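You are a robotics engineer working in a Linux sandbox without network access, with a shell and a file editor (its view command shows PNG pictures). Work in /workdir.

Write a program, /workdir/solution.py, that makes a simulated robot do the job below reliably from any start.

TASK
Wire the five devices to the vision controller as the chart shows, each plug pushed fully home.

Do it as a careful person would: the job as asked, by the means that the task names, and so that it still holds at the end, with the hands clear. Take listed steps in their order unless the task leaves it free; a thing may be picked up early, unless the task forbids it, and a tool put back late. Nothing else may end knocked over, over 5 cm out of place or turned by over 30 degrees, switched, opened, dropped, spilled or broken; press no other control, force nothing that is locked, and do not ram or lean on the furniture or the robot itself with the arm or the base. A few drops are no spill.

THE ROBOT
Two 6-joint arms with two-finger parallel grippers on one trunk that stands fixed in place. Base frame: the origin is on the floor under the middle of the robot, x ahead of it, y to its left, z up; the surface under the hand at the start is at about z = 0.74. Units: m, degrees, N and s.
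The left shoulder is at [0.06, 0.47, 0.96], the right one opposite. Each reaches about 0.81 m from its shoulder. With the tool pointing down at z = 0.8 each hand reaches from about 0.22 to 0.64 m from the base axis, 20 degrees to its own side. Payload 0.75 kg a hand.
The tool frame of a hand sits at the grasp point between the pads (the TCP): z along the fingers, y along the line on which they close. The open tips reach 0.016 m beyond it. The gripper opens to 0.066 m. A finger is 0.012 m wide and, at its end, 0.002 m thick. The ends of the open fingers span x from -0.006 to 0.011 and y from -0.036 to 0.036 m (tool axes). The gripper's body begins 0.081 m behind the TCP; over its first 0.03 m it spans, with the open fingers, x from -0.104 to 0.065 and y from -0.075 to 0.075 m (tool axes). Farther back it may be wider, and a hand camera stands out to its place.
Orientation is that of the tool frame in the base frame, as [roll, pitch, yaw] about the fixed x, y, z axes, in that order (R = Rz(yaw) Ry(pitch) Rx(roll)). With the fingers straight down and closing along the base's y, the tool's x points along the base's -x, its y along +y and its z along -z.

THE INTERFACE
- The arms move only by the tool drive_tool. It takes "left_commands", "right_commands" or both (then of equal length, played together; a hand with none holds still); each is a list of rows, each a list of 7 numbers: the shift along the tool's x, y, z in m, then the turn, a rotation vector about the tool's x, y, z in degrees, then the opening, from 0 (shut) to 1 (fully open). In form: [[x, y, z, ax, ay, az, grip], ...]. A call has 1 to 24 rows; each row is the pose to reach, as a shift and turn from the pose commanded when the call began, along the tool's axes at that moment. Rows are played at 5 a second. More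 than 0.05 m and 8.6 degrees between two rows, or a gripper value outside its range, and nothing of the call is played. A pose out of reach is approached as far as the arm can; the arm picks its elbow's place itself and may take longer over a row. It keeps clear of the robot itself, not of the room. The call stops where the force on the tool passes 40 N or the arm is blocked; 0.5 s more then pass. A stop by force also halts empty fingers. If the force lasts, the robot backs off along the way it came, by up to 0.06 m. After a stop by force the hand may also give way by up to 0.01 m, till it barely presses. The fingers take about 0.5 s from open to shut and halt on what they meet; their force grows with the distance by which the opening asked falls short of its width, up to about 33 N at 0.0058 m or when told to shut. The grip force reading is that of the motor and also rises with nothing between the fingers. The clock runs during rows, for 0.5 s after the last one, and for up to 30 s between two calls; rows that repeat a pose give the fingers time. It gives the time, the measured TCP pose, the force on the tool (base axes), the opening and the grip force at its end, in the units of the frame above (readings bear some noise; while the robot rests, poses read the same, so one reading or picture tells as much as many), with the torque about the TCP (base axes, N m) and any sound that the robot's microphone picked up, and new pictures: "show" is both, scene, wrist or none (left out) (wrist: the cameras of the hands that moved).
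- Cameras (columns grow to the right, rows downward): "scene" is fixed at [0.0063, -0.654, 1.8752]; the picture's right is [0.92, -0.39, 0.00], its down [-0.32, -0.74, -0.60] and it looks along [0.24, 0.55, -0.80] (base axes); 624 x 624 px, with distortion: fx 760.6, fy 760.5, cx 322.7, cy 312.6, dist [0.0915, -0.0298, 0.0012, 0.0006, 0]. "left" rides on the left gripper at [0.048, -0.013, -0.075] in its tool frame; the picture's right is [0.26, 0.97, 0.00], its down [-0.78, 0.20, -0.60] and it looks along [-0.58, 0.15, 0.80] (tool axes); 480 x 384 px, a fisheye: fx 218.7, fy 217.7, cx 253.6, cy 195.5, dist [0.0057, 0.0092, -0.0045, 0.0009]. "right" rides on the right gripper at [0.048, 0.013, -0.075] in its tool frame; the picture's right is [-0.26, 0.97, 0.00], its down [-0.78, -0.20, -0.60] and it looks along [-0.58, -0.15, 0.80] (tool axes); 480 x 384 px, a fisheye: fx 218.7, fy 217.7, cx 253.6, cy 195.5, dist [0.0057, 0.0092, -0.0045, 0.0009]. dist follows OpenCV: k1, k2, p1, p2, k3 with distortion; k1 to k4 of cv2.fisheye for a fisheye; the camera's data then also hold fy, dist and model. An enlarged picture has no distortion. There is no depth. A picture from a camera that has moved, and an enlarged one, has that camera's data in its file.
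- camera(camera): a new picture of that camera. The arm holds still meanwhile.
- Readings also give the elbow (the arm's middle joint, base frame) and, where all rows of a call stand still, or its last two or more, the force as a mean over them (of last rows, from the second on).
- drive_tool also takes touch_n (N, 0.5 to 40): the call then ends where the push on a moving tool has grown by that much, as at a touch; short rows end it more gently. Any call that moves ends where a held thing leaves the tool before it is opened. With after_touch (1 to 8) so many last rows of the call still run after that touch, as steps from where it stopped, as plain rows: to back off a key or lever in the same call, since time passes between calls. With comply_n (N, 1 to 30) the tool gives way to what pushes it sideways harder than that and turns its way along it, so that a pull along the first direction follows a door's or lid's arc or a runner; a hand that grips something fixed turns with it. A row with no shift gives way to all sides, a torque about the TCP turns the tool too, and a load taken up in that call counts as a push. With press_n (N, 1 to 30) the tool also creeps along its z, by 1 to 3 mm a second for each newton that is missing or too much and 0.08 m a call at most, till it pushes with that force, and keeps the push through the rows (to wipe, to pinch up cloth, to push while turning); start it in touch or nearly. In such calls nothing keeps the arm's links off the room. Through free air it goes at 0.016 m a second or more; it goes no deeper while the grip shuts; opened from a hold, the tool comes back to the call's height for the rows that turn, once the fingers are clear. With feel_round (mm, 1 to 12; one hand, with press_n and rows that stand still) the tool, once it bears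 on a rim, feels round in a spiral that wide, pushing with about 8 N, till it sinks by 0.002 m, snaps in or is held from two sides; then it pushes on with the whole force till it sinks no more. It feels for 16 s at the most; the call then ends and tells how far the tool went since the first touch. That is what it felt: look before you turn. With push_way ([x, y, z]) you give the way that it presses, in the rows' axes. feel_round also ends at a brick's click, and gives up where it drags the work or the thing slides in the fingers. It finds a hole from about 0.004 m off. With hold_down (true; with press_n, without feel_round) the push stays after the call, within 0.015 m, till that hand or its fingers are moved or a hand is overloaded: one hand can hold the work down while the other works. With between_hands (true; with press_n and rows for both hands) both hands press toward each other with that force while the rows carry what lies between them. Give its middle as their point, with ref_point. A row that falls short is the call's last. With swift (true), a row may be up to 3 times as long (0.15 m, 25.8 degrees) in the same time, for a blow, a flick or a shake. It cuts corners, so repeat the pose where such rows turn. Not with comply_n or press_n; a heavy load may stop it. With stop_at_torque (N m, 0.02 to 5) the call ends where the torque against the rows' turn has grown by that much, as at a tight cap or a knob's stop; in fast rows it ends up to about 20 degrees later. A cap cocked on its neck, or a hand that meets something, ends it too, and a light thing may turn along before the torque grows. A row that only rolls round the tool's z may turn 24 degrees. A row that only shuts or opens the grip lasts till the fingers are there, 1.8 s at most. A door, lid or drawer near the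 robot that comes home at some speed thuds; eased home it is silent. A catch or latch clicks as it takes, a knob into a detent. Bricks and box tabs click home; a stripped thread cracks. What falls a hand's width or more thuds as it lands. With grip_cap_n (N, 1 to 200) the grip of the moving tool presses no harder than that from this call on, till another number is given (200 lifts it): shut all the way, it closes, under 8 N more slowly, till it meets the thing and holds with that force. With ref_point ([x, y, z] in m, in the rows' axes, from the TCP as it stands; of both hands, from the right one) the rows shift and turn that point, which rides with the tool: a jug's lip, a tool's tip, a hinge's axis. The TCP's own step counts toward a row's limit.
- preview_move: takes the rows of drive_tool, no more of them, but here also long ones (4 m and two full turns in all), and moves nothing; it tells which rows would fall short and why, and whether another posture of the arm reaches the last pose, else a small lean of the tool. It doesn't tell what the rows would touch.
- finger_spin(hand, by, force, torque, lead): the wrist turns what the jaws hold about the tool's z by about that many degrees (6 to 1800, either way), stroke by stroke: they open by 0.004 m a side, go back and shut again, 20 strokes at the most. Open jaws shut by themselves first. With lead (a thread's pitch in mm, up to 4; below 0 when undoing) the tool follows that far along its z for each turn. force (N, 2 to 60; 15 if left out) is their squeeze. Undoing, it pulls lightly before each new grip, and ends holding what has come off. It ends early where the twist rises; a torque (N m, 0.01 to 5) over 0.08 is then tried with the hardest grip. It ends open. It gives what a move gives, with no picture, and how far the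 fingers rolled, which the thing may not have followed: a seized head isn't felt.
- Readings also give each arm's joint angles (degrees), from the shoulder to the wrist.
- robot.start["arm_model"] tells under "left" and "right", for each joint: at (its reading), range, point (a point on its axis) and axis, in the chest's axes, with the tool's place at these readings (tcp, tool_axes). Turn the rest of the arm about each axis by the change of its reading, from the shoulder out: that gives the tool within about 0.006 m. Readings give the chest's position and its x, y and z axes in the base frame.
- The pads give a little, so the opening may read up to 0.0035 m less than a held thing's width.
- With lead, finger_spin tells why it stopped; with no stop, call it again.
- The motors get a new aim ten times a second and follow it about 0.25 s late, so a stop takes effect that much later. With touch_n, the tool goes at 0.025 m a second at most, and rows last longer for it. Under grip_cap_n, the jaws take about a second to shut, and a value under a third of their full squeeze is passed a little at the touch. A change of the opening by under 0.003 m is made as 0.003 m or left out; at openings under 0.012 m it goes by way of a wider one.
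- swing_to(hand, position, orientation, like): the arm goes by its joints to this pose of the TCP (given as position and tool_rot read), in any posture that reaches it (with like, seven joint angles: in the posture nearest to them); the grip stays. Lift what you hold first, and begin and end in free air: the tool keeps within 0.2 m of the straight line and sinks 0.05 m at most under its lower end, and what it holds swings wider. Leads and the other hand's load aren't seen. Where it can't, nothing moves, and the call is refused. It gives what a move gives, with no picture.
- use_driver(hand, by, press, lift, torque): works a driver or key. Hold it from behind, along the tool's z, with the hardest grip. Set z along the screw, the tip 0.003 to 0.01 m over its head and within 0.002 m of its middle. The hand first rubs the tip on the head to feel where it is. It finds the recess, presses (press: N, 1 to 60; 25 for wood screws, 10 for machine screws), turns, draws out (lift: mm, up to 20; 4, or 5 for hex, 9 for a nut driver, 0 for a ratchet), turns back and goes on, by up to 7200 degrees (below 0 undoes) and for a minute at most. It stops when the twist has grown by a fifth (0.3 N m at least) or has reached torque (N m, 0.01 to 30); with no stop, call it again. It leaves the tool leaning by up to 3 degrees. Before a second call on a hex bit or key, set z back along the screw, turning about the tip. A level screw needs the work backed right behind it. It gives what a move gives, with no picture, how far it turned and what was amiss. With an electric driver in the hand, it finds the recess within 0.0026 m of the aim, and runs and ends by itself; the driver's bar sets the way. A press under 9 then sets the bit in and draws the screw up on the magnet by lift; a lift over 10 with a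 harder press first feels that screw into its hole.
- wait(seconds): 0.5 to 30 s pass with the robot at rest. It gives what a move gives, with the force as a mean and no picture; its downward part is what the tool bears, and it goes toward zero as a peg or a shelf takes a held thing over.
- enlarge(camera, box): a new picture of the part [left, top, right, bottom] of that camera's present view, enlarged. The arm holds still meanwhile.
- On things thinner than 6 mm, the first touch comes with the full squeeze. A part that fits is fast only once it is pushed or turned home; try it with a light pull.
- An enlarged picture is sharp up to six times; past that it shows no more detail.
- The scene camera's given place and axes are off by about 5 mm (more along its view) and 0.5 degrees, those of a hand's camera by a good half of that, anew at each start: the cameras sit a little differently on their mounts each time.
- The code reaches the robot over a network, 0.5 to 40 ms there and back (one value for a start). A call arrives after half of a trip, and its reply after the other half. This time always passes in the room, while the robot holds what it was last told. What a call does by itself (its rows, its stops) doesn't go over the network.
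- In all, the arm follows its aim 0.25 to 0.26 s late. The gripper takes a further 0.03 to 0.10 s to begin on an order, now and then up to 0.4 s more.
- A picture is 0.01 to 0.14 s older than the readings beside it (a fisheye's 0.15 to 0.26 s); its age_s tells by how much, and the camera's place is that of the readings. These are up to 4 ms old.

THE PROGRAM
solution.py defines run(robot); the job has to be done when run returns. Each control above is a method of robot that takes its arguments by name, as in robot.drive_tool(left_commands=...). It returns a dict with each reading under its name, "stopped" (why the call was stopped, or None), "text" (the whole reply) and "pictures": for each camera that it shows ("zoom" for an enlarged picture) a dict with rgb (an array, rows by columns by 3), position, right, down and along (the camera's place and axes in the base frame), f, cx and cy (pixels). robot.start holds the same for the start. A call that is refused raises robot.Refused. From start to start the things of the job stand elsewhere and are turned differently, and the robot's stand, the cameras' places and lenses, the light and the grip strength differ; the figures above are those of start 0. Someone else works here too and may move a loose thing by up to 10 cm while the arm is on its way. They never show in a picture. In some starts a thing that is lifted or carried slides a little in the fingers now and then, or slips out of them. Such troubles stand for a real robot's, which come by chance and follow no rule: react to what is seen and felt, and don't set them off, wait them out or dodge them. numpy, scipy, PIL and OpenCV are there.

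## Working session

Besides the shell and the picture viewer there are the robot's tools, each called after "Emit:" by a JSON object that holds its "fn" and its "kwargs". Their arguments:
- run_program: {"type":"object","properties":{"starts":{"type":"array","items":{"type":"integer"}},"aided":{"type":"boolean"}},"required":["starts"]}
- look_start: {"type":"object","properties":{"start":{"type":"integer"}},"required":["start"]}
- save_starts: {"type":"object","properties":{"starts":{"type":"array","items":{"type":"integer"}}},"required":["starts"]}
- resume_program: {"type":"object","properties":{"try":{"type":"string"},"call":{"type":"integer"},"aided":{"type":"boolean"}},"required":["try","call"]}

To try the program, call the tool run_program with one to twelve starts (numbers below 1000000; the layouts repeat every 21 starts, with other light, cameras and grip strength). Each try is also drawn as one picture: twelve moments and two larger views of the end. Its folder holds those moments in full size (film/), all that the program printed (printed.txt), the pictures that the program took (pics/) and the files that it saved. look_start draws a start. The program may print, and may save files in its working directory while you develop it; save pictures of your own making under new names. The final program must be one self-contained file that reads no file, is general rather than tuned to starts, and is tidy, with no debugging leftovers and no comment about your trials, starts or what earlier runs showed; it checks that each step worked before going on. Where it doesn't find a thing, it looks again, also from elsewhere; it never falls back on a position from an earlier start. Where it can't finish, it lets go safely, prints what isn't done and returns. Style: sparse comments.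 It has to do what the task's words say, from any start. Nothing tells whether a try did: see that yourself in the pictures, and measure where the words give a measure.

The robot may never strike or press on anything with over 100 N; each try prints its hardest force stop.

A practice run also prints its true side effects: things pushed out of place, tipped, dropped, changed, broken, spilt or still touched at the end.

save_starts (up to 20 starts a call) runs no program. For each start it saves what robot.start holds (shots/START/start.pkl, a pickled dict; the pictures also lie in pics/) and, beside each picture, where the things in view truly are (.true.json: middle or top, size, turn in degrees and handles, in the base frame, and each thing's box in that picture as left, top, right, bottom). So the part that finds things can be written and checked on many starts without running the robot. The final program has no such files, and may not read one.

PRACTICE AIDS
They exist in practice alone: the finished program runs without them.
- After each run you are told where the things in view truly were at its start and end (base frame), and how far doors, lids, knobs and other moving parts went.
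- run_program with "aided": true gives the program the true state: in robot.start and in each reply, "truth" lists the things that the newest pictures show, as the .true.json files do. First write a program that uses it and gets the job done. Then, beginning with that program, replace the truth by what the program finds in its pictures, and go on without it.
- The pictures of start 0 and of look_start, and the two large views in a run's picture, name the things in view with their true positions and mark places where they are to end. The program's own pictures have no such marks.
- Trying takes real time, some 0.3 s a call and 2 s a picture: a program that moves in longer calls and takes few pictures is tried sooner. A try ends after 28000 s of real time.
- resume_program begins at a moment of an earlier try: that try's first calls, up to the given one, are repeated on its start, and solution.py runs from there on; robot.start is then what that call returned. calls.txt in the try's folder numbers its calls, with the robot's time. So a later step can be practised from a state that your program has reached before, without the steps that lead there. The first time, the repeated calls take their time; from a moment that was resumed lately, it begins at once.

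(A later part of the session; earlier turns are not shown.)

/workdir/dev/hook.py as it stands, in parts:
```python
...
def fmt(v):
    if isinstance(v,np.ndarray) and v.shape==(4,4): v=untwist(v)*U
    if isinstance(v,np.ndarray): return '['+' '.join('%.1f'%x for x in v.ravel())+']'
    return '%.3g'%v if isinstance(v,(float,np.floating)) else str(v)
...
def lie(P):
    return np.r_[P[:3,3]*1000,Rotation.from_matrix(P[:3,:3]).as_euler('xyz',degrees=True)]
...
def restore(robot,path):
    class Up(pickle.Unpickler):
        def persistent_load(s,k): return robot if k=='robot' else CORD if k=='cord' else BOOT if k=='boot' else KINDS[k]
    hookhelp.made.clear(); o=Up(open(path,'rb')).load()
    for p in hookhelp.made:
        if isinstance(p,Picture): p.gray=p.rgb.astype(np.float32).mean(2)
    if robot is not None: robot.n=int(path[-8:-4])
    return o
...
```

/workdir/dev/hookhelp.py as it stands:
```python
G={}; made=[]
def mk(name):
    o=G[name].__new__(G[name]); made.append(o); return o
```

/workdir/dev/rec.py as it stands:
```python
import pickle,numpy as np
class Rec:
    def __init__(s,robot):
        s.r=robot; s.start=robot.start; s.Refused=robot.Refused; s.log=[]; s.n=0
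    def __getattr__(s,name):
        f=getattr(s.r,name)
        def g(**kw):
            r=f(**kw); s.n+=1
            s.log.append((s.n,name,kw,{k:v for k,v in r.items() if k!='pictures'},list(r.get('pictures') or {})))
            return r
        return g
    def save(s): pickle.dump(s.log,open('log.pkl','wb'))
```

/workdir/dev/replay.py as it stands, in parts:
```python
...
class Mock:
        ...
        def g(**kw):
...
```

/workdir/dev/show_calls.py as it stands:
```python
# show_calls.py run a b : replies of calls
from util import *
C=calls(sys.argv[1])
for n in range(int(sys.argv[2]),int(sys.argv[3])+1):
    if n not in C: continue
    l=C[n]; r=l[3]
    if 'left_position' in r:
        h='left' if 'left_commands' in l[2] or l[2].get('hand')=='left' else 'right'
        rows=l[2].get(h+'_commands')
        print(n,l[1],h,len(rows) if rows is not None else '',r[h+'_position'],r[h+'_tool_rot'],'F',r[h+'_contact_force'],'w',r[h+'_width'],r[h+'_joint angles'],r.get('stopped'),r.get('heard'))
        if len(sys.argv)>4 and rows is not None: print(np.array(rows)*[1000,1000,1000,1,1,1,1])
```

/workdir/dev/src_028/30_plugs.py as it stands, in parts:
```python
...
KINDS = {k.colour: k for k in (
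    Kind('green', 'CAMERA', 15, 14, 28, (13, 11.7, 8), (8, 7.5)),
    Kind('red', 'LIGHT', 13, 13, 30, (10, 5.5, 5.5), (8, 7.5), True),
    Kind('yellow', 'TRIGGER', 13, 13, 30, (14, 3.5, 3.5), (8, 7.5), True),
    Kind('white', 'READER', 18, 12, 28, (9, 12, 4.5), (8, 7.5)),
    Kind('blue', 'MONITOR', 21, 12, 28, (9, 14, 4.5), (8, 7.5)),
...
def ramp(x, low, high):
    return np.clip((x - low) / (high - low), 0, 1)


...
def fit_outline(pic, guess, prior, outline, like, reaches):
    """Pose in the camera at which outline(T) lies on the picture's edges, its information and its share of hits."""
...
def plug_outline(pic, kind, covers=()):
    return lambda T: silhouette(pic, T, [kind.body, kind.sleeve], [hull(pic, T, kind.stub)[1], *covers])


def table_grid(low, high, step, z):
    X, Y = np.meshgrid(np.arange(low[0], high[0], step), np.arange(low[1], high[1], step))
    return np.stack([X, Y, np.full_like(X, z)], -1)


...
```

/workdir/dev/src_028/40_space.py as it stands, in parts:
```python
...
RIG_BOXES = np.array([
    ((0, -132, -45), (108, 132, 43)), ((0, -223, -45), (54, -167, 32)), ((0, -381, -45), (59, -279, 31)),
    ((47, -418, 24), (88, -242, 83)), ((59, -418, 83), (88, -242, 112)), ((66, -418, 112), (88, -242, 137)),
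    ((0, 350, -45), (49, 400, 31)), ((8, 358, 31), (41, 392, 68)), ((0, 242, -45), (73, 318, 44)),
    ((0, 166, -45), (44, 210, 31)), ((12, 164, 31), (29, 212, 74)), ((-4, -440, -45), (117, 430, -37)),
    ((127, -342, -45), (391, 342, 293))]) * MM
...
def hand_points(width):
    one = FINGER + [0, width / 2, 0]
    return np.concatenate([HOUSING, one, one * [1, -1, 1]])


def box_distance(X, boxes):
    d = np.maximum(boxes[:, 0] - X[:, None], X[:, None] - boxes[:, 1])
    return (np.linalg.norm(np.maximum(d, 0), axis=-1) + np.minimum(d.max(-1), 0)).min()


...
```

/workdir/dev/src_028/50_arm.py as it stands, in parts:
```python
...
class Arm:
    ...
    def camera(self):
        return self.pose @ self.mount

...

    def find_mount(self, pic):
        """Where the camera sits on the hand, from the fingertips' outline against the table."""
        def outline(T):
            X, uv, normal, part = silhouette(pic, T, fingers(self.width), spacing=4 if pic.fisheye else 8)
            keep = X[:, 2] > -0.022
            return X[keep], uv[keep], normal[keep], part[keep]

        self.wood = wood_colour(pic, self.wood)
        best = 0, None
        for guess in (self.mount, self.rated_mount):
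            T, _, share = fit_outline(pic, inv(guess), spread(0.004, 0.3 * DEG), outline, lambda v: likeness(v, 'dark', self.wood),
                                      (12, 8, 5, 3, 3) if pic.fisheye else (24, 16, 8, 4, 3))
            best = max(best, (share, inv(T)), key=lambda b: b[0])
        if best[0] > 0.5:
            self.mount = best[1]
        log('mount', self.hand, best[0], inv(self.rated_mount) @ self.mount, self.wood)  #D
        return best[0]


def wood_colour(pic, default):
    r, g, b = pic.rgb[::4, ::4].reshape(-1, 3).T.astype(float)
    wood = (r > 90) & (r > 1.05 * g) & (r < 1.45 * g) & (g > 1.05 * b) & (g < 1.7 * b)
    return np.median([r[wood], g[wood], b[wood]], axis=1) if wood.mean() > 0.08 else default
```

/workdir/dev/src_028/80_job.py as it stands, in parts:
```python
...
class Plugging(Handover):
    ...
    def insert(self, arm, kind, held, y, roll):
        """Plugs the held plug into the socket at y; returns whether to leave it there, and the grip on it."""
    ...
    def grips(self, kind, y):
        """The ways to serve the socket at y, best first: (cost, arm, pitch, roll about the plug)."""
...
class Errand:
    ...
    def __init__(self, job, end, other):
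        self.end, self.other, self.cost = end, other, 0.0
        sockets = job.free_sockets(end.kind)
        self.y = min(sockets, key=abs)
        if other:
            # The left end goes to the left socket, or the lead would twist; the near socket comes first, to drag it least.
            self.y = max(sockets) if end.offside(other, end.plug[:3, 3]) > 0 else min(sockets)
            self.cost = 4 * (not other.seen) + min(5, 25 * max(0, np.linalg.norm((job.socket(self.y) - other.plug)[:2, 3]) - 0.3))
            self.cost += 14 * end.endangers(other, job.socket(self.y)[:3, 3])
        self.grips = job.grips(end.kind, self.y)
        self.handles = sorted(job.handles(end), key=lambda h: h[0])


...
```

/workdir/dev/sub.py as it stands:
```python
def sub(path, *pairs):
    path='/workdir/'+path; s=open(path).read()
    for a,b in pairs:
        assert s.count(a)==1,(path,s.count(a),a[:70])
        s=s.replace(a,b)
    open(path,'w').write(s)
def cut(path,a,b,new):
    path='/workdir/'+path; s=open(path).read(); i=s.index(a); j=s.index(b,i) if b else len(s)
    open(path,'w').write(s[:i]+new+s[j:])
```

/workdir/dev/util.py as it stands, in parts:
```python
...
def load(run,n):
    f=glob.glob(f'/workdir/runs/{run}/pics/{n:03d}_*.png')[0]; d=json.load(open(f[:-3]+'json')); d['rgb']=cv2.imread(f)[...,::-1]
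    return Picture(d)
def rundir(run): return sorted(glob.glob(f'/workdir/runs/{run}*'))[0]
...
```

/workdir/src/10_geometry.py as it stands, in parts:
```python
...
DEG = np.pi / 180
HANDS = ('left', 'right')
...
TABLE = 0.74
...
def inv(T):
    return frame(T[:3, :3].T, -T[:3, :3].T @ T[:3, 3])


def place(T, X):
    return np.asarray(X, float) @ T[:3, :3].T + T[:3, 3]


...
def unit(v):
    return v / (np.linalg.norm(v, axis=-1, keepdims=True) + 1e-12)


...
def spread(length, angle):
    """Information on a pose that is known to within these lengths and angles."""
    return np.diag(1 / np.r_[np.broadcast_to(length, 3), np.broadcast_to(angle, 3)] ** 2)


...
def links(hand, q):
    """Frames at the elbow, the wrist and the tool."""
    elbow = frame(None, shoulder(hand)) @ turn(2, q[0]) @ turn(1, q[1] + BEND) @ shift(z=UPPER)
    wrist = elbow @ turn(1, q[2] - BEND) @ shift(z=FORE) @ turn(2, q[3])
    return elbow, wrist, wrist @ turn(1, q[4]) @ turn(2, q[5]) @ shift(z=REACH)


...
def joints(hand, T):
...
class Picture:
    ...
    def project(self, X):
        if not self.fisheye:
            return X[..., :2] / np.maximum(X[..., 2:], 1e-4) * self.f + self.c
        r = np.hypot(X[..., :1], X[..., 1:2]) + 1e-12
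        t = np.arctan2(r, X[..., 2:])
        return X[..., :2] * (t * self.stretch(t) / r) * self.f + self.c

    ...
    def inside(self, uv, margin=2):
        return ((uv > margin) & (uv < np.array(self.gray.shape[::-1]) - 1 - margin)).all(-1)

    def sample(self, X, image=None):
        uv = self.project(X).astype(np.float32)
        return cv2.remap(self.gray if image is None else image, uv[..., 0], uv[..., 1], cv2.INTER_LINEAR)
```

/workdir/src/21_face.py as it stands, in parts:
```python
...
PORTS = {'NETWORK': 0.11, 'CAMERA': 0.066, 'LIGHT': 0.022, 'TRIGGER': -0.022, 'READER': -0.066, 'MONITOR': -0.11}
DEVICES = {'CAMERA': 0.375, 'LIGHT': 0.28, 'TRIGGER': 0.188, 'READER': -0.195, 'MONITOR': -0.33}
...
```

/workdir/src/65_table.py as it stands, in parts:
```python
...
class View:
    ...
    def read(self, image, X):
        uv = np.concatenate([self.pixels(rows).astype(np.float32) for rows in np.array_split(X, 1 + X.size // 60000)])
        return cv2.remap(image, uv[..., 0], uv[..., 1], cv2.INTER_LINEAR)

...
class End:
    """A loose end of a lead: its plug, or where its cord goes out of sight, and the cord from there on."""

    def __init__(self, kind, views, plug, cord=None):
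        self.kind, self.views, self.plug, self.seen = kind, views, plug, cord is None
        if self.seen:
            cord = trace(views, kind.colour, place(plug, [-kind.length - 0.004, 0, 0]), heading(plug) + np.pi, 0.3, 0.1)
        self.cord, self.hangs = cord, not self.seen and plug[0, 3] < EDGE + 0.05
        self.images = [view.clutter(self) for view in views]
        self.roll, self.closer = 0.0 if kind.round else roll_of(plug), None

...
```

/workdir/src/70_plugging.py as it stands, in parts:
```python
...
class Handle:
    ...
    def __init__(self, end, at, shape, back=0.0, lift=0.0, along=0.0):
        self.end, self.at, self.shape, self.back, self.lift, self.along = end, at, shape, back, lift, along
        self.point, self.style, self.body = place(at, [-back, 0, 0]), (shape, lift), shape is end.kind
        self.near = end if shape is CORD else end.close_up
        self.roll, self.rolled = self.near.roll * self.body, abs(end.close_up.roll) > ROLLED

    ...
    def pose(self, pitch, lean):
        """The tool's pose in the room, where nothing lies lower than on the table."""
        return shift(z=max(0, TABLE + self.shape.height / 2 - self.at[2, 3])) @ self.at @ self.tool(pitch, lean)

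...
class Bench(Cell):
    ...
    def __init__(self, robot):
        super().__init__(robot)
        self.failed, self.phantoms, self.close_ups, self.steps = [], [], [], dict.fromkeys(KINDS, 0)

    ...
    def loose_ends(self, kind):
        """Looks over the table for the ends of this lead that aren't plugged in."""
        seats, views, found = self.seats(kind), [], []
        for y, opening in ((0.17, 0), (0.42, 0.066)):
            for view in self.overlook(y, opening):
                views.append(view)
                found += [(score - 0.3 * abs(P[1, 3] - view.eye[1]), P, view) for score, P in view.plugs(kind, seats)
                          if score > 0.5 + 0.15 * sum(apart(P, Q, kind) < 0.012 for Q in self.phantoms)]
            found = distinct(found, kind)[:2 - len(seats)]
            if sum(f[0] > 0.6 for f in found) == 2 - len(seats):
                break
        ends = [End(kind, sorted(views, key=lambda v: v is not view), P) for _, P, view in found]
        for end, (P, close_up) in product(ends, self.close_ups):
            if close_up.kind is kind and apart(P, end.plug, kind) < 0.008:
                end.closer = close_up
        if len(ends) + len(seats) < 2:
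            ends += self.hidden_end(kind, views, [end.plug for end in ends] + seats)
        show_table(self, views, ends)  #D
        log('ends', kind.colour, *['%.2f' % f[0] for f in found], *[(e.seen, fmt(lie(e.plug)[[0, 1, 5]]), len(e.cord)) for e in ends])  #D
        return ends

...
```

View /workdir/view/a.png

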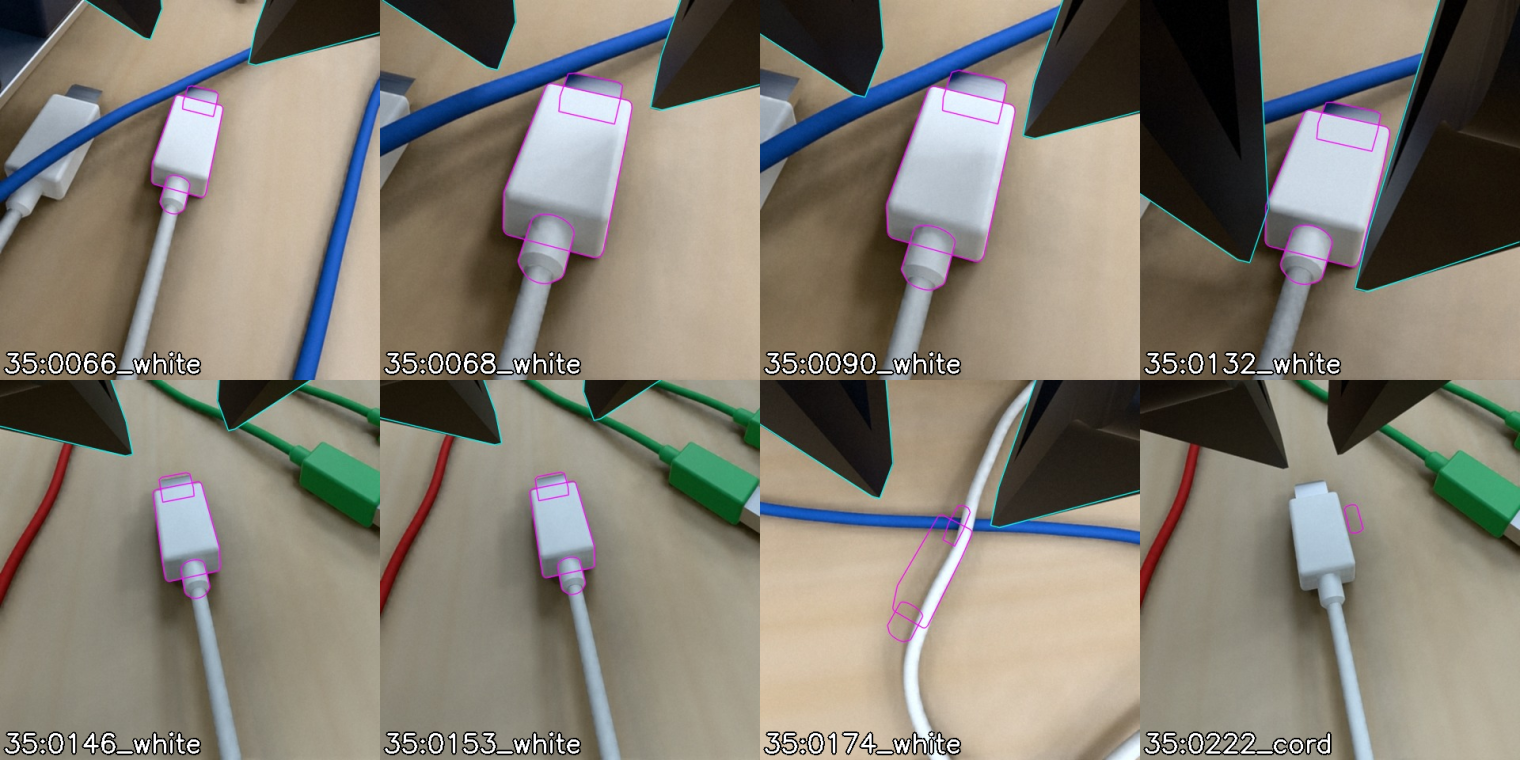

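View /workdir/view/b.png

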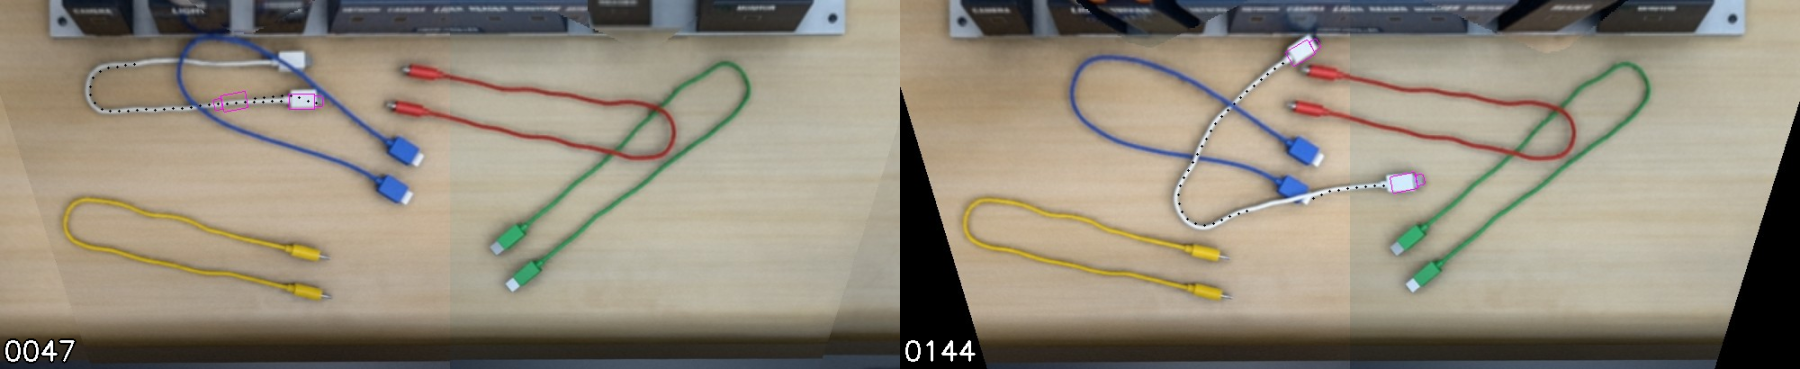

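Emit:
{"fn": "save_starts", "kwargs": {"starts": [35,100,101,102,103,105,106,107,108,109,110,111,112,113,114,115,116,117,118,119]}}

```text
shots/35: start.pkl, pics/000_scene.true.json, pics/000_right.true.json, pics/000_left.true.json
shots/100: start.pkl, pics/000_scene.true.json, pics/000_right.true.json, pics/000_left.true.json
shots/101: start.pkl, pics/000_scene.true.json, pics/000_right.true.json, pics/000_left.true.json
shots/102: start.pkl, pics/000_scene.true.json, pics/000_right.true.json, pics/000_left.true.json
shots/103: start.pkl, pics/000_scene.true.json, pics/000_right.true.json, pics/000_left.true.json
shots/105: start.pkl, pics/000_scene.true.json, pics/000_right.true.json, pics/000_left.true.json
shots/106: start.pkl, pics/000_scene.true.json, pics/000_right.true.json, pics/000_left.true.json
shots/107: start.pkl, pics/000_scene.true.json, pics/000_right.true.json, pics/000_left.true.json
shots/108: start.pkl, pics/000_scene.true.json, pics/000_right.true.json, pics/000_left.true.json
shots/109: start.pkl, pics/000_scene.true.json, pics/000_right.true.json, pics/000_left.true.json
shots/110: start.pkl, pics/000_scene.true.json, pics/000_right.true.json, pics/000_left.true.json
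shots/111: start.pkl, pics/000_scene.true.json, pics/000_right.true.json, pics/000_left.true.json
shots/112: start.pkl, pics/000_scene.true.json, pics/000_right.true.json, pics/000_left.true.json
shots/113: start.pkl, pics/000_scene.true.json, pics/000_right.true.json, pics/000_left.true.json
shots/114: start.pkl, pics/000_scene.true.json, pics/000_right.true.json, pics/000_left.true.json
shots/115: start.pkl, pics/000_scene.true.json, pics/000_right.true.json, pics/000_left.true.json
shots/116: start.pkl, pics/000_scene.true.json, pics/000_right.true.json, pics/000_left.true.json
shots/117: start.pkl, pics/000_scene.true.json, pics/000_right.true.json, pics/000_left.true.json
shots/118: start.pkl, pics/000_scene.true.json, pics/000_right.true.json, pics/000_left.true.json
shots/119: start.pkl, pics/000_scene.true.json, pics/000_right.true.json, pics/000_left.true.json
```

```bash
cd /workdir; ls shots | tr '\n' ' '; python3 dev/show_calls.py 028_start35 67 69 2>&1 | cut -c1-400 | head; grep -h "^[0-9]* mount" runs/0{18,21,27,28}_*/log.txt | awk '$1>0{print $(NF-2),$(NF-1),$NF}' | tr -d '[]' | sort -u | awk '{printf "%d %d %d r/g %.2f g/b %.2f\n",$1,$2,$3,$1/$2,$2/$3}' | sort -k5 -n | awk 'NR<=8||NR%8==0'
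```

```text
0 1 10 100 101 102 103 105 106 107 108 109 11 110 111 112 113 114 115 116 117 118 119 12 13 14 15 16 17 18 19 2 3 35 4 5 6 7 8 9 Traceback (most recent call last):
  File "/workdir/dev/show_calls.py", line 3, in <module>
    C=calls(sys.argv[1])
  File "/workdir/dev/util.py", line 24, in calls
    def calls(run): return {l[0]:l for l in pickle.load(open(rundir(run)+'/log.pkl','rb'))}
                                                        ~~~~^^^^^^^^^^^^^^^^^^^^^^^^^^^^^
FileNotFoundError: [Errno 2] No such file or directory: '/workdir/runs/028_start35/log.pkl'
214 196 167 r/g 1.09 g/b 1.17
186 168 143 r/g 1.11 g/b 1.17
193 174 142 r/g 1.11 g/b 1.23
197 177 145 r/g 1.11 g/b 1.22
198 176 156 r/g 1.12 g/b 1.13
217 194 168 r/g 1.12 g/b 1.15
222 198 184 r/g 1.12 g/b 1.08
223 199 185 r/g 1.12 g/b 1.08
199 175 148 r/g 1.14 g/b 1.18
235 206 176 r/g 1.14 g/b 1.17
197 172 135 r/g 1.15 g/b 1.27
235 204 178 r/g 1.15 g/b 1.15
178 153 128 r/g 1.16 g/b 1.20
202 174 140 r/g 1.16 g/b 1.24
243 209 180 r/g 1.16 g/b 1.16
223 190 160 r/g 1.17 g/b 1.19
196 166 132 r/g 1.18 g/b 1.26
205 172 141 r/g 1.19 g/b 1.22
199 166 133 r/g 1.20 g/b 1.25
184 152 115 r/g 1.21 g/b 1.32
239 198 160 r/g 1.21 g/b 1.24
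198 160 128 r/g 1.24 g/b 1.25
```

```bash
cd /workdir/dev && ls ../runs/028_start35 | head -5; ls ../runs/028_start35/pics 2>/dev/null | wc -l; cat > t47.py <<'EOF'
from util import *
import sol
from sol import *
R=[];ims=[]
for d in sorted(glob.glob('/workdir/shots/*'),key=lambda d:int(d.split('/')[-1])):
    st=pickle.load(open(d+'/start.pkl','rb'))
    for h in HANDS:
        p=Picture(st['pictures'][h]); g=table_grid((0.22,-0.6),(0.48,0.6),0.005,TABLE)
        X=place(inv(p.pose),g); uv=p.project(X); ok=p.inside(uv)&(unit(X)[...,2]>0.5)
        v=p.sample(X,p.rgb)[ok].astype(float); v=v[v.max(1)>90]
        w=np.median(v,0); R.append((w[0]/w[1],w[1]/w[2],*w,d.split('/')[-1],h,wood_colour(p,np.zeros(3))))
R.sort()
for r in R[:10]+R[-4:]: print('%.2f %.2f %d %d %d'%r[:5],*r[5:])
A=np.array([r[:5] for r in R]); print(A.mean(0),A.std(0),A.min(0),A.max(0))
EOF
python3 t47.py; python3 - <<'EOF'
import cv2,json
im=cv2.imread('/workdir/shots/35/pics/000_scene.png'); l=cv2.imread('/workdir/shots/35/pics/000_left.png')
j=json.load(open('/workdir/shots/35/pics/000_scene.true.json')); print(str(j)[:1500])
cv2.imwrite('/workdir/view/a.png',cv2.hconcat([cv2.resize(im[100:400,250:550],(768,768),interpolation=cv2.INTER_CUBIC),cv2.resize(l,(960,768),interpolation=cv2.INTER_CUBIC)]))
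EOF
```

```text
ck0041.pkl
ck0052.pkl
ck0072.pkl
ck0094.pkl
ck0114.pkl
248
1.03 1.12 183 177 158 35 right [0. 0. 0.]
1.10 1.13 195 177 157 107 left [196. 178. 156.]
1.10 1.11 205 186 167 117 left [202. 182. 162.]
1.10 1.15 194 176 153 35 left [189. 171. 147.]
1.10 1.13 223 202 178 107 right [219. 198. 172.]
1.12 1.07 248 222 207 8 right [248. 221. 203.]
1.12 1.11 207 185 166 8 left [202. 180. 161.]
1.12 1.12 211 188 168 102 left [211. 188. 166.]
1.12 1.12 192 171 153 7 left [191. 171. 152.]
1.13 1.20 254 225 188 116 right [254. 225. 187.]
1.23 1.27 230 187 147 14 right [228. 187. 147.]
1.24 1.30 198 160 123 118 left [199. 163. 126.]
1.24 1.26 223 180 143 16 left [223. 182. 145.]
1.26 1.24 204 162 131 18 right [200. 159. 128.]
[  1.17   1.2  211.43 181.28 151.93] [ 0.04  0.05 20.78 18.94 18.75] [  1.03   1.07 175.   147.   116.  ] [  1.26   1.3  254.   225.   207.  ]
{'time_s': 0.0, 'things': [{'name': 'green lead', 'centre': [0.382, -0.218, 0.743], 'corners': [[0.484, -0.308, 0.742], [0.304, -0.087, 0.747], [0.264, -0.104, 0.747], [0.454, -0.335, 0.742]], 'top_z': 0.747, 'box': [406, 411, 607, 451]}, {'name': 'green plug', 'centre': [0.25, -0.087, 0.747], 'size': [0.015, 0.014, 0.049], 'yaw': 39.0, 'tilt': 90, 'foot_top_z': [0.74, 0.754], 'box': [376, 424, 406, 438]}, {'name': 'green plug', 'centre': [0.29, -0.07, 0.747], 'size': [0.015, 0.014, 0.049], 'yaw': 39.0, 'tilt': 90, 'foot_top_z': [0.74, 0.754], 'box': [382, 405, 413, 418]}, {'name': 'red lead', 'centre': [0.423, -0.124, 0.744], 'corners': [[0.47, 0.009, 0.746], [0.429, 0.025, 0.746], [0.382, -0.239, 0.748], [0.425, -0.244, 0.747]], 'top_z': 0.748, 'box': [400, 339, 540, 436]}, {'name': 'red plug', 'centre': [0.434, 0.046, 0.746], 'size': [0.013, 0.013, 0.048], 'yaw': -11.0, 'tilt': 90, 'foot_top_z': [0.74, 0.753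], 'box': [384, 333, 403, 348]}, {'name': 'red plug', 'centre': [0.473, 0.03, 0.746], 'size': [0.013, 0.013, 0.048], 'yaw': -9.0, 'tilt': 90, 'foot_top_z': [0.74, 0.753], 'box': [403, 327, 422, 341]}, {'name': 'yellow lead', 'centre': [0.288, 0.307, 0.743], 'corners': [[0.331, 0.415, 0.742], [0.296, 0.423, 0.742], [0.236, 0.178, 0.746], [0.28, 0.18, 0.746]], 'top_z': 0.747, 'box': [210, 289, 286, 352]}, {'name': 'yellow plug', 'centre': [0.231, 0.155, 0.746], 'size': [0.013, 0.013, 0.052], 'yaw': 167.0, 'tilt': 90, 'foot_top_z': [0.74, 0.753]}, {'name': 'yellow plug', '
```

View /workdir/view/a.png

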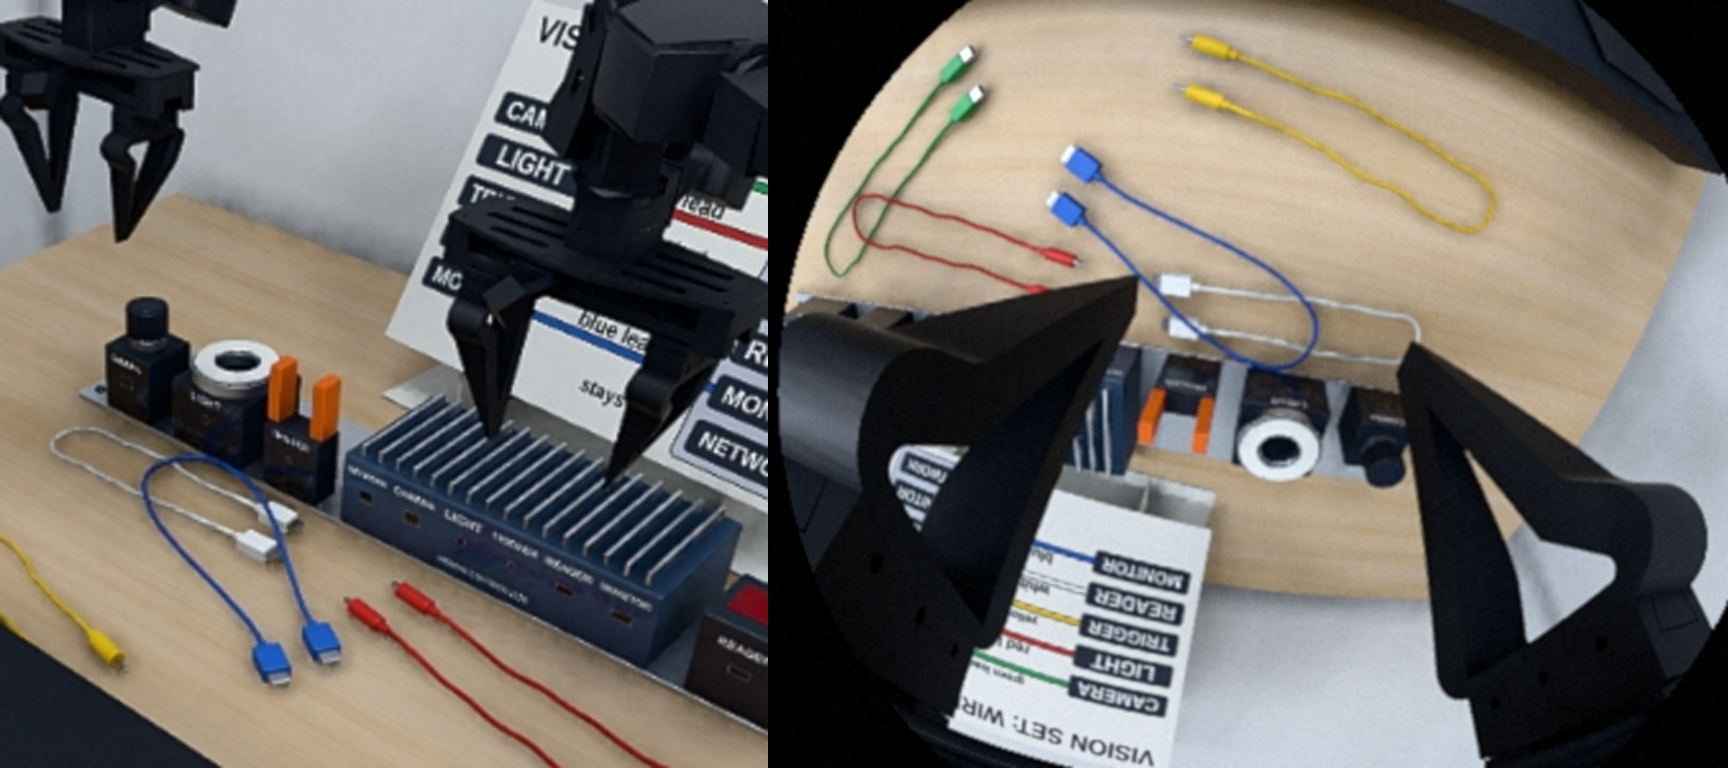

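```bash
cd /workdir && python3 - <<'EOF'
import json
j=json.load(open('/workdir/shots/35/pics/000_scene.true.json'))
for t in j['things']:
    if 'white plug' in t['name']: print(t)
EOF
grep -n "wood" src/*.py dev/hook.py | cut -c1-170; sed -n 60,75p runs/028_start35/calls.txt | cut -c1-200; cat dev/util.py; ls runs/028_start35/pics | head -8
```

```text
{'name': 'white plug', 'centre': [0.444, 0.161, 0.746], 'size': [0.018, 0.012, 0.045], 'yaw': -179.0, 'tilt': 90, 'foot_top_z': [0.74, 0.752], 'box': [341, 307, 361, 320]}
{'name': 'white plug', 'centre': [0.486, 0.174, 0.746], 'size': [0.018, 0.012, 0.045], 'yaw': -179.0, 'tilt': 90, 'foot_top_z': [0.74, 0.752], 'box': [349, 296, 369, 309]}
src/30_plugs.py:67:def likeness(rgb, colour, wood):
src/30_plugs.py:68:    """How much each pixel looks like that colour, 0 to 1; wood is the table's colour in the same camera."""
src/30_plugs.py:71:    scale = top + 0.5 * wood[1]
src/30_plugs.py:73:        return ramp(top / wood[0], 0.5, 0.3)
src/30_plugs.py:75:        warmth = (wood[0] - wood[2]) / (wood[0] + 0.5 * wood[1])
src/30_plugs.py:77:                * ramp(top / wood[1], 0.35, 0.55))
src/30_plugs.py:85:        return (ramp((b * 0.7 * wood[0] / wood[2] - r) / scale, 0.05, 0.16) * ramp((b - g) / scale, -0.03, 0.01)
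src/30_plugs.py:86:                * ramp(top / wood[1], 0.35, 0.5))
src/50_arm.py:49:        self.wood = np.array([200.0, 165, 125])
src/50_arm.py:175:        self.wood = wood_colour(pic, self.wood)
src/50_arm.py:178:            T, _, share = fit_outline(pic, inv(guess), spread(0.004, 0.3 * DEG), outline, lambda v: likeness(v, 'dark', self.wood),
src/50_arm.py:183:        log('mount', self.hand, best[0], inv(self.rated_mount) @ self.mount, self.wood)  #D
src/50_arm.py:187:def wood_colour(pic, default):
src/50_arm.py:189:    wood = (r > 90) & (r > 1.05 * g) & (r < 1.45 * g) & (g > 1.05 * b) & (g < 1.7 * b)
src/50_arm.py:190:    return np.median([r[wood], g[wood], b[wood]], axis=1) if wood.mean() > 0.08 else default
src/65_table.py:24:        self.colours = {colour: likeness(pic.rgb, colour, arm.wood).astype(np.float32) for colour in KINDS}
src/65_table.py:25:        pale_blue = likeness(pic.rgb, 'pale blue', arm.wood).astype(np.float32) * table
src/70_plugging.py:60:                              lambda v: likeness(v, kind.colour, arm.wood), reaches)
dev/hook.py:33:    with open('k%04d_%s_%s.pkl'%(ncall(),tag,kind.colour),'wb') as f: Pk(f).dump((pic,arm.camera,arm.wood,arm.finger_covers(pic),P))
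import sys; sys.path.insert(0,'/workdir/dev')
import pickle,time
from sol import *
np.set_printoptions(precision=2,suppress=True,linewidth=200)
U=np.repeat([1000,1/DEG],3)
def overlay(pic,T,solids,col=(255,0,255),im=None,s=1):
    if im is None: im=cv2.resize(pic.rgb,None,fx=s,fy=s,interpolation=cv2.INTER_CUBIC)
    for S in solids:
        uv=hull(pic,T,S)[1]; cv2.polylines(im,[np.int32(((uv+0.5)*s-0.5)*16)],True,col,1,cv2.LINE_AA,4)
    return im
def montage(ims,n,path='/workdir/view/a.png',w=None,rot=True):
    h0=max(i.shape[0] for i in ims); w0=max(i.shape[1] for i in ims)
    ims=[np.pad(i[::-1,::-1] if rot else i,((0,h0-i.shape[0]),(0,w0-i.shape[1]),(0,0))) for i in ims]
    while len(ims)%n: ims.append(0*ims[0])
    im=np.vstack([np.hstack(ims[i:i+n]) for i in range(0,len(ims),n)])
    if w: im=cv2.resize(im,None,fx=w/im.shape[1],fy=w/im.shape[1],interpolation=cv2.INTER_AREA)
    cv2.imwrite(path,im[...,::-1])
def rd_pose(r,h): return frame(Rotation.from_euler('xyz',r[h+'_tool_rot'],degrees=True).as_matrix(),r[h+'_position'])
import json,glob
def load(run,n):
    f=glob.glob(f'/workdir/runs/{run}/pics/{n:03d}_*.png')[0]; d=json.load(open(f[:-3]+'json')); d['rgb']=cv2.imread(f)[...,::-1]
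    return Picture(d)
def rundir(run): return sorted(glob.glob(f'/workdir/runs/{run}*'))[0]
def calls(run): return {l[0]:l for l in pickle.load(open(rundir(run)+'/log.pkl','rb'))}
def picture(run,call):
    d=rundir(run); F=[f for f in sorted(glob.glob(d+'/pics/*.png'),key=lambda f:int(os.path.basename(f).split('_')[0]))]
    ns=[n for n,l in calls(run).items() for _ in l[4]]; f=F[len(F)-len(ns):][ns.index(call)]
    j=json.load(open(f[:-3]+'json')); j['rgb']=cv2.imread(f)[...,::-1]; return Picture(j)
def ckbefore(run,n): return max(c for c in (int(f[-8:-4]) for f in glob.glob(rundir(run)+'/ck*.pkl')) if c<=n)
def at_call(run,n,C=None):
    """job, arm and picture as they were at this enlarge call"""
    job=restore(None,rundir(run)+'/ck%04d.pkl'%ckbefore(run,n)); C=C or calls(run)
    pic=picture(run,n); arm=job.arms[C[n][2]['camera']]; arm.fix=np.eye(4); arm.parked=False
    last=max(m for m in C if m<n and 'left_position' in C[m][3]); arm.note(C[last][3]); arm.reading(pic.pose@inv(arm.rated_mount))
    return job,arm,pic
000_left.json
000_left.png
000_right.json
000_right.png
000_scene.json
000_scene.png
004_zoom.json
004_zoom.pngsed: can't read runs/028_start35/calls.txt: No such file or directory
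```

```bash
cd /workdir/dev && cat > t48.py <<'EOF'
from util import *
import sol
d=rundir('028_start35')
job=restore(None,d+'/ck0052.pkl'); arm=job.arms['left']
for n in (68,90,110,132):
    pic,cam,wood,cov,P=restore(None,d+'/k%04d_close_white.pkl'%n)
    T=cam@inv(arm.mount); print(n,fmt(lie(T)),'P',fmt(lie(P)),'read',fmt(lie(pic.pose@inv(arm.rated_mount))))
    X=place(inv(job.rig)@T,hand_points(0.027))
    print('  ',[round(float(box_distance(X,b[None]))*1000) for b in RIG_BOXES])
    i=X[:,0].argsort()[-1]; print('  front',X[i]*1000)
    q=joints('left',T); print('  q',q/DEG,[fmt(L[:3,3]*1000) for L in links('left',q)])
EOF
python3 t48.py; ls -la ../runs/028_start35/pics/06[4-9]* ../runs/028_start35/pics/0{19,20,21}* 2>/dev/null | head -20
```

```text
68 [450.3 165.2 781.7 179.0 20.4 90.2] P [450.0 152.6 744.5 0.3 0.3 -88.2] read [443.8 158.0 780.6 178.8 19.2 91.1]
   [33, 270, 376, 340, 340, 342, 114, 119, 33, 26, 7, 52, 122]
  front [  5.43 151.58  85.16]
  q [-31.33  36.48  94.52 -26.43  40.23  77.29] ['[253.3 352.4 1165.8]', '[446.6 234.7 969.0]', '[450.3 165.2 781.7]']
90 [451.6 165.0 782.9 179.8 10.5 91.6] P [450.0 152.2 745.1 0.4 0.3 -88.3] read [446.3 157.4 782.6 178.8 9.5 92.6]
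   [27, 245, 352, 317, 319, 321, 127, 131, 46, 27, 5, 52, 119]
  front [  8.24 138.49  82.25]
  q [-34.59  38.32  88.33 -11.3   47.49  60.99] ['[251.6 337.9 1158.4]', '[449.7 201.2 979.3]', '[451.6 165.0 782.9]']
110 [457.1 171.4 791.6 177.8 21.1 91.1] P [450.2 152.8 744.3 0.6 0.7 -88.3] read [450.6 164.0 790.5 177.7 20.0 92.0]
   [39, 281, 386, 348, 347, 348, 109, 111, 34, 25, 3, 51, 116]
  front [ 10.72 160.5   96.56]
  q [-30.31  34.96  95.31 -26.75  39.61  77.48] ['[250.5 358.6 1171.7]', '[448.1 243.1 977.8]', '[457.1 171.4 791.6]']
132 [446.7 190.1 772.7 -179.3 9.7 91.7] P [449.3 152.5 745.5 0.4 0.3 -88.3] read [441.9 182.8 772.3 179.8 8.6 92.6]
   [41, 264, 372, 339, 342, 344, 104, 110, 20, 28, 7, 52, 122]
  front [  5.06 166.75  95.  ]
  q [-32.37  37.44  92.48 -11.8   45.85  63.87] ['[253.9 347.0 1162.0]', '[448.3 223.8 969.5]', '[446.7 190.1 772.7]']
-rw-r--r-- 1 agent agent    199 Jan  1  1970 ../runs/028_start35/pics/020_zoom.json
-rw-r--r-- 1 agent agent 339921 Jan  1  1970 ../runs/028_start35/pics/020_zoom.png
-rw-r--r-- 1 agent agent    201 Jan  1  1970 ../runs/028_start35/pics/065_zoom.json
-rw-r--r-- 1 agent agent 319158 Jan  1  1970 ../runs/028_start35/pics/065_zoom.png
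```

```bash
cd /workdir && cp dev/sol.py dev/sol_old.py && cat > /tmp/e4.py <<'EOF'
import sys; sys.path.insert(0,'/workdir/dev')
from sub import *
sub('src/40_space.py',("((8, 358, 31), (41, 392, 68))","((3, 356, 31), (44, 394, 71))"),("((12, 164, 31), (29, 212, 74))","((3, 162, 31), (36, 214, 78))"))
sub('src/30_plugs.py',
("""        warmth = (wood[0] - wood[2]) / (wood[0] + 0.5 * wood[1])
        return (ramp((r - b) / scale, 0.72 * warmth, 0.45 * warmth) * ramp(""",
"""        warmth = (wood[0] - wood[2]) / (wood[0] + 0.5 * wood[1])
        limits = np.maximum(warmth - [0.055, 0.11], [0.035, 0.01])
        return (ramp((r - b) / scale, *limits) * ramp("""))
cut('src/50_arm.py','def wood_colour',None,'')
s=open('/workdir/src/50_arm.py').read().rstrip()+'\n'; open('/workdir/src/50_arm.py','w').write(s)
sub('src/50_arm.py',
("""        self.wood = wood_colour(pic, self.wood)
""","""        self.find_wood(pic)
"""),
("""    def find_mount(self, pic):
""","""    def find_wood(self, pic):
        \"\"\"The table's colour in this camera.\"\"\"
        X = place(inv(self.camera), table_grid((0.2, -0.6), (0.48, 0.6), 0.004, TABLE))
        rgb = pic.sample(X, pic.rgb)[pic.inside(pic.project(X)) & (unit(X)[..., 2] > 0.5)]
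        lit = rgb[rgb.max(1) > 90]
        if len(lit) > 300:
            self.wood = np.median(lit, 0)

    def find_mount(self, pic):
"""))
sub('src/70_plugging.py',
("""        ends = [End(kind, sorted(views, key=lambda v: v is not view), P) for _, P, view in found]
""","""        ends = [End(kind, sorted(views, key=lambda v: v is not view), P, score=score) for score, P, view in found]
"""))
sub('src/65_table.py',
("""    def __init__(self, kind, views, plug, cord=None):
        self.kind, self.views, self.plug, self.seen = kind, views, plug, cord is None
""","""    def __init__(self, kind, views, plug, cord=None, score=1.0):
        self.kind, self.views, self.plug, self.seen, self.doubt = kind, views, plug, cord is None, ramp(score, 0.65, 0.5)
"""))
sub('src/80_job.py',
("self.end, self.other, self.cost = end, other, 0.0","self.end, self.other, self.cost = end, other, 5 * end.doubt"),
("self.cost = 4 * (not other.seen)","self.cost += 4 * (not other.seen)"))
EOF
python3 /tmp/e4.py; python3 build.py; tail -5 src/50_arm.py; head -8 src/60_cell.py; cd dev; cat > t49.py <<'EOF'
from replay import *
import sol,sol_old,os
from sol import *
new=sol.likeness; old=sol_old.likeness
# close-ups
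rows=[]
for d in sorted(glob.glob('/workdir/runs/02[178]_start*')):
    for f in sorted(glob.glob(d+'/k*_close_white.pkl'))[:3]:
        pic,cam,wood,cov,P=restore(None,f); k=KINDS['white']; r=[]
        for L in (old,new):
            T,_,s=fit_outline(pic,inv(cam)@P,spread(0.004,7*DEG),plug_outline(pic,k,cov),lambda v:L(v,'white',wood),(16,10,6,4,3,3)); r.append(s)
        rows.append(((wood[0]-wood[2])/(wood[0]+0.5*wood[1]),wood[1],*r))
R=np.array(sorted(rows))
for part in np.array_split(R,8): print(part.mean(0),part[:,2:].min(0))
EOF
python3 t49.py; cat > t50.py <<'EOF'
from util import *
import sol
for s in (35,26,23,30):
    d=rundir('028_start%d'%s); job=restore(None,sorted(glob.glob(d+'/ck*.pkl'))[0])
    print(s,[(k.colour,[(len(g),g[0][1].hand,round(g[0][2]/DEG)) for g in [job.grips(k,y) for y in (DEVICES[k.device],PORTS[k.device])]]) for k in KINDS.values()])
EOF
python3 t50.py; sed 's/^import sol$//; s/from util import \*/import sys,sol_old; sys.modules["sol"]=sol_old\nfrom util import */' t50.py | python3 -
```

```text
            best = max(best, (share, inv(T)), key=lambda b: b[0])
        if best[0] > 0.5:
            self.mount = best[1]
        log('mount', self.hand, best[0], inv(self.rated_mount) @ self.mount, self.wood)  #D
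        return best[0]


# ---------------------------------------------------------------- the work cell

class Cell:
    """Both arms, the rig's place and the calibration that ties them together."""

    def __init__(self, robot):
35 [('green', [(4, 'left', 25), (5, 'left', 30)]), ('red', [(11, 'left', 25), (25, 'left', 30)]), ('yellow', [(9, 'left', 25), (25, 'right', 30)]), ('white', [(6, 'right', 25), (5, 'right', 30)]), ('blue', [(5, 'right', 20), (5, 'right', 30)])]
26 [('green', [(4, 'left', 25), (5, 'left', 30)]), ('red', [(11, 'left', 25), (25, 'left', 30)]), ('yellow', [(10, 'left', 25), (25, 'right', 30)]), ('white', [(6, 'right', 25), (5, 'right', 30)]), ('blue', [(5, 'right', 20), (5, 'right', 30)])]
23 [('green', [(1, 'left', 25), (5, 'left', 25)]), ('red', [(11, 'left', 20), (11, 'left', 30)]), ('yellow', [(7, 'left', 25), (14, 'left', 30)]), ('white', [(6, 'right', 30), (5, 'left', 30)]), ('blue', [(5, 'right', 25), (8, 'right', 30)])]
30 [('green', [(4, 'left', 25), (5, 'left', 30)]), ('red', [(11, 'left', 25), (26, 'left', 30)]), ('yellow', [(10, 'left', 25), (25, 'right', 30)]), ('white', [(6, 'right', 25), (5, 'right', 30)]), ('blue', [(5, 'right', 20), (5, 'right', 30)])]
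35 [('green', [(5, 'left', 20), (5, 'left', 30)]), ('red', [(11, 'left', 25), (25, 'left', 30)]), ('yellow', [(13, 'left', 25), (25, 'right', 30)]), ('white', [(6, 'right', 25), (5, 'right', 30)]), ('blue', [(5, 'right', 20), (5, 'right', 30)])]
26 [('green', [(5, 'left', 20), (5, 'left', 30)]), ('red', [(11, 'left', 25), (25, 'left', 30)]), ('yellow', [(14, 'left', 25), (25, 'right', 30)]), ('white', [(6, 'right', 25), (5, 'right', 30)]), ('blue', [(5, 'right', 20), (5, 'right', 30)])]
23 [('green', [(2, 'left', 20), (5, 'left', 25)]), ('red', [(11, 'left', 20), (11, 'left', 30)]), ('yellow', [(11, 'left', 20), (14, 'left', 30)]), ('white', [(6, 'right', 30), (5, 'left', 30)]), ('blue', [(5, 'right', 25), (8, 'right', 30)])]
30 [('green', [(5, 'left', 20), (5, 'left', 30)]), ('red', [(11, 'left', 25), (26, 'left', 30)]), ('yellow', [(14, 'left', 25), (25, 'right', 30)]), ('white', [(6, 'right', 25), (5, 'right', 30)]), ('blue', [(5, 'right', 20), (5, 'right', 30)])]Traceback (most recent call last):
  File "/workdir/dev/t49.py", line 11, in <module>
    T,_,s=fit_outline(pic,inv(cam)@P,spread(0.004,7*DEG),plug_outline(pic,k,cov),lambda v:L(v,'white',wood),(16,10,6,4,3,3)); r.append(s)
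          ~~~~~~~~~~~^^^^^^^^^^^^^^^^^^^^^^^^^^^^^^^^^^^^^^^^^^^^^^^^^^^^^^^^^^^^^^^^^^^^^^^^^^^^^^^^^^^^^^^^^^^^^^^^^^^^^^^
  File "/workdir/dev/sol.py", line 490, in fit_outline
    X, uv, normal, _ = outline(guess @ twist(d))
                       ~~~~~~~^^^^^^^^^^^^^^^^^^
  File "/workdir/dev/sol.py", line 510, in <lambda>
    return lambda T: silhouette(pic, T, [kind.body, kind.sleeve], [hull(pic, T, kind.stub)[1], *covers])
                     ~~~~~~~~~~^^^^^^^^^^^^^^^^^^^^^^^^^^^^^^^^^^^^^^^^^^^^^^^^^^^^^^^^^^^^^^^^^^^^^^^^^
  File "/workdir/dev/sol.py", line 458, in silhouette
    keep = pic.inside(pixel, 4)
  File "/workdir/dev/sol_old.py", line 157, in inside
    return ((uv > margin) & (uv < np.array(self.gray.shape[::-1]) - 1 - margin)).all(-1)
                                           ^^^^^^^^^^^^^^^
AttributeError: 'NoneType' object has no attribute 'shape'
```

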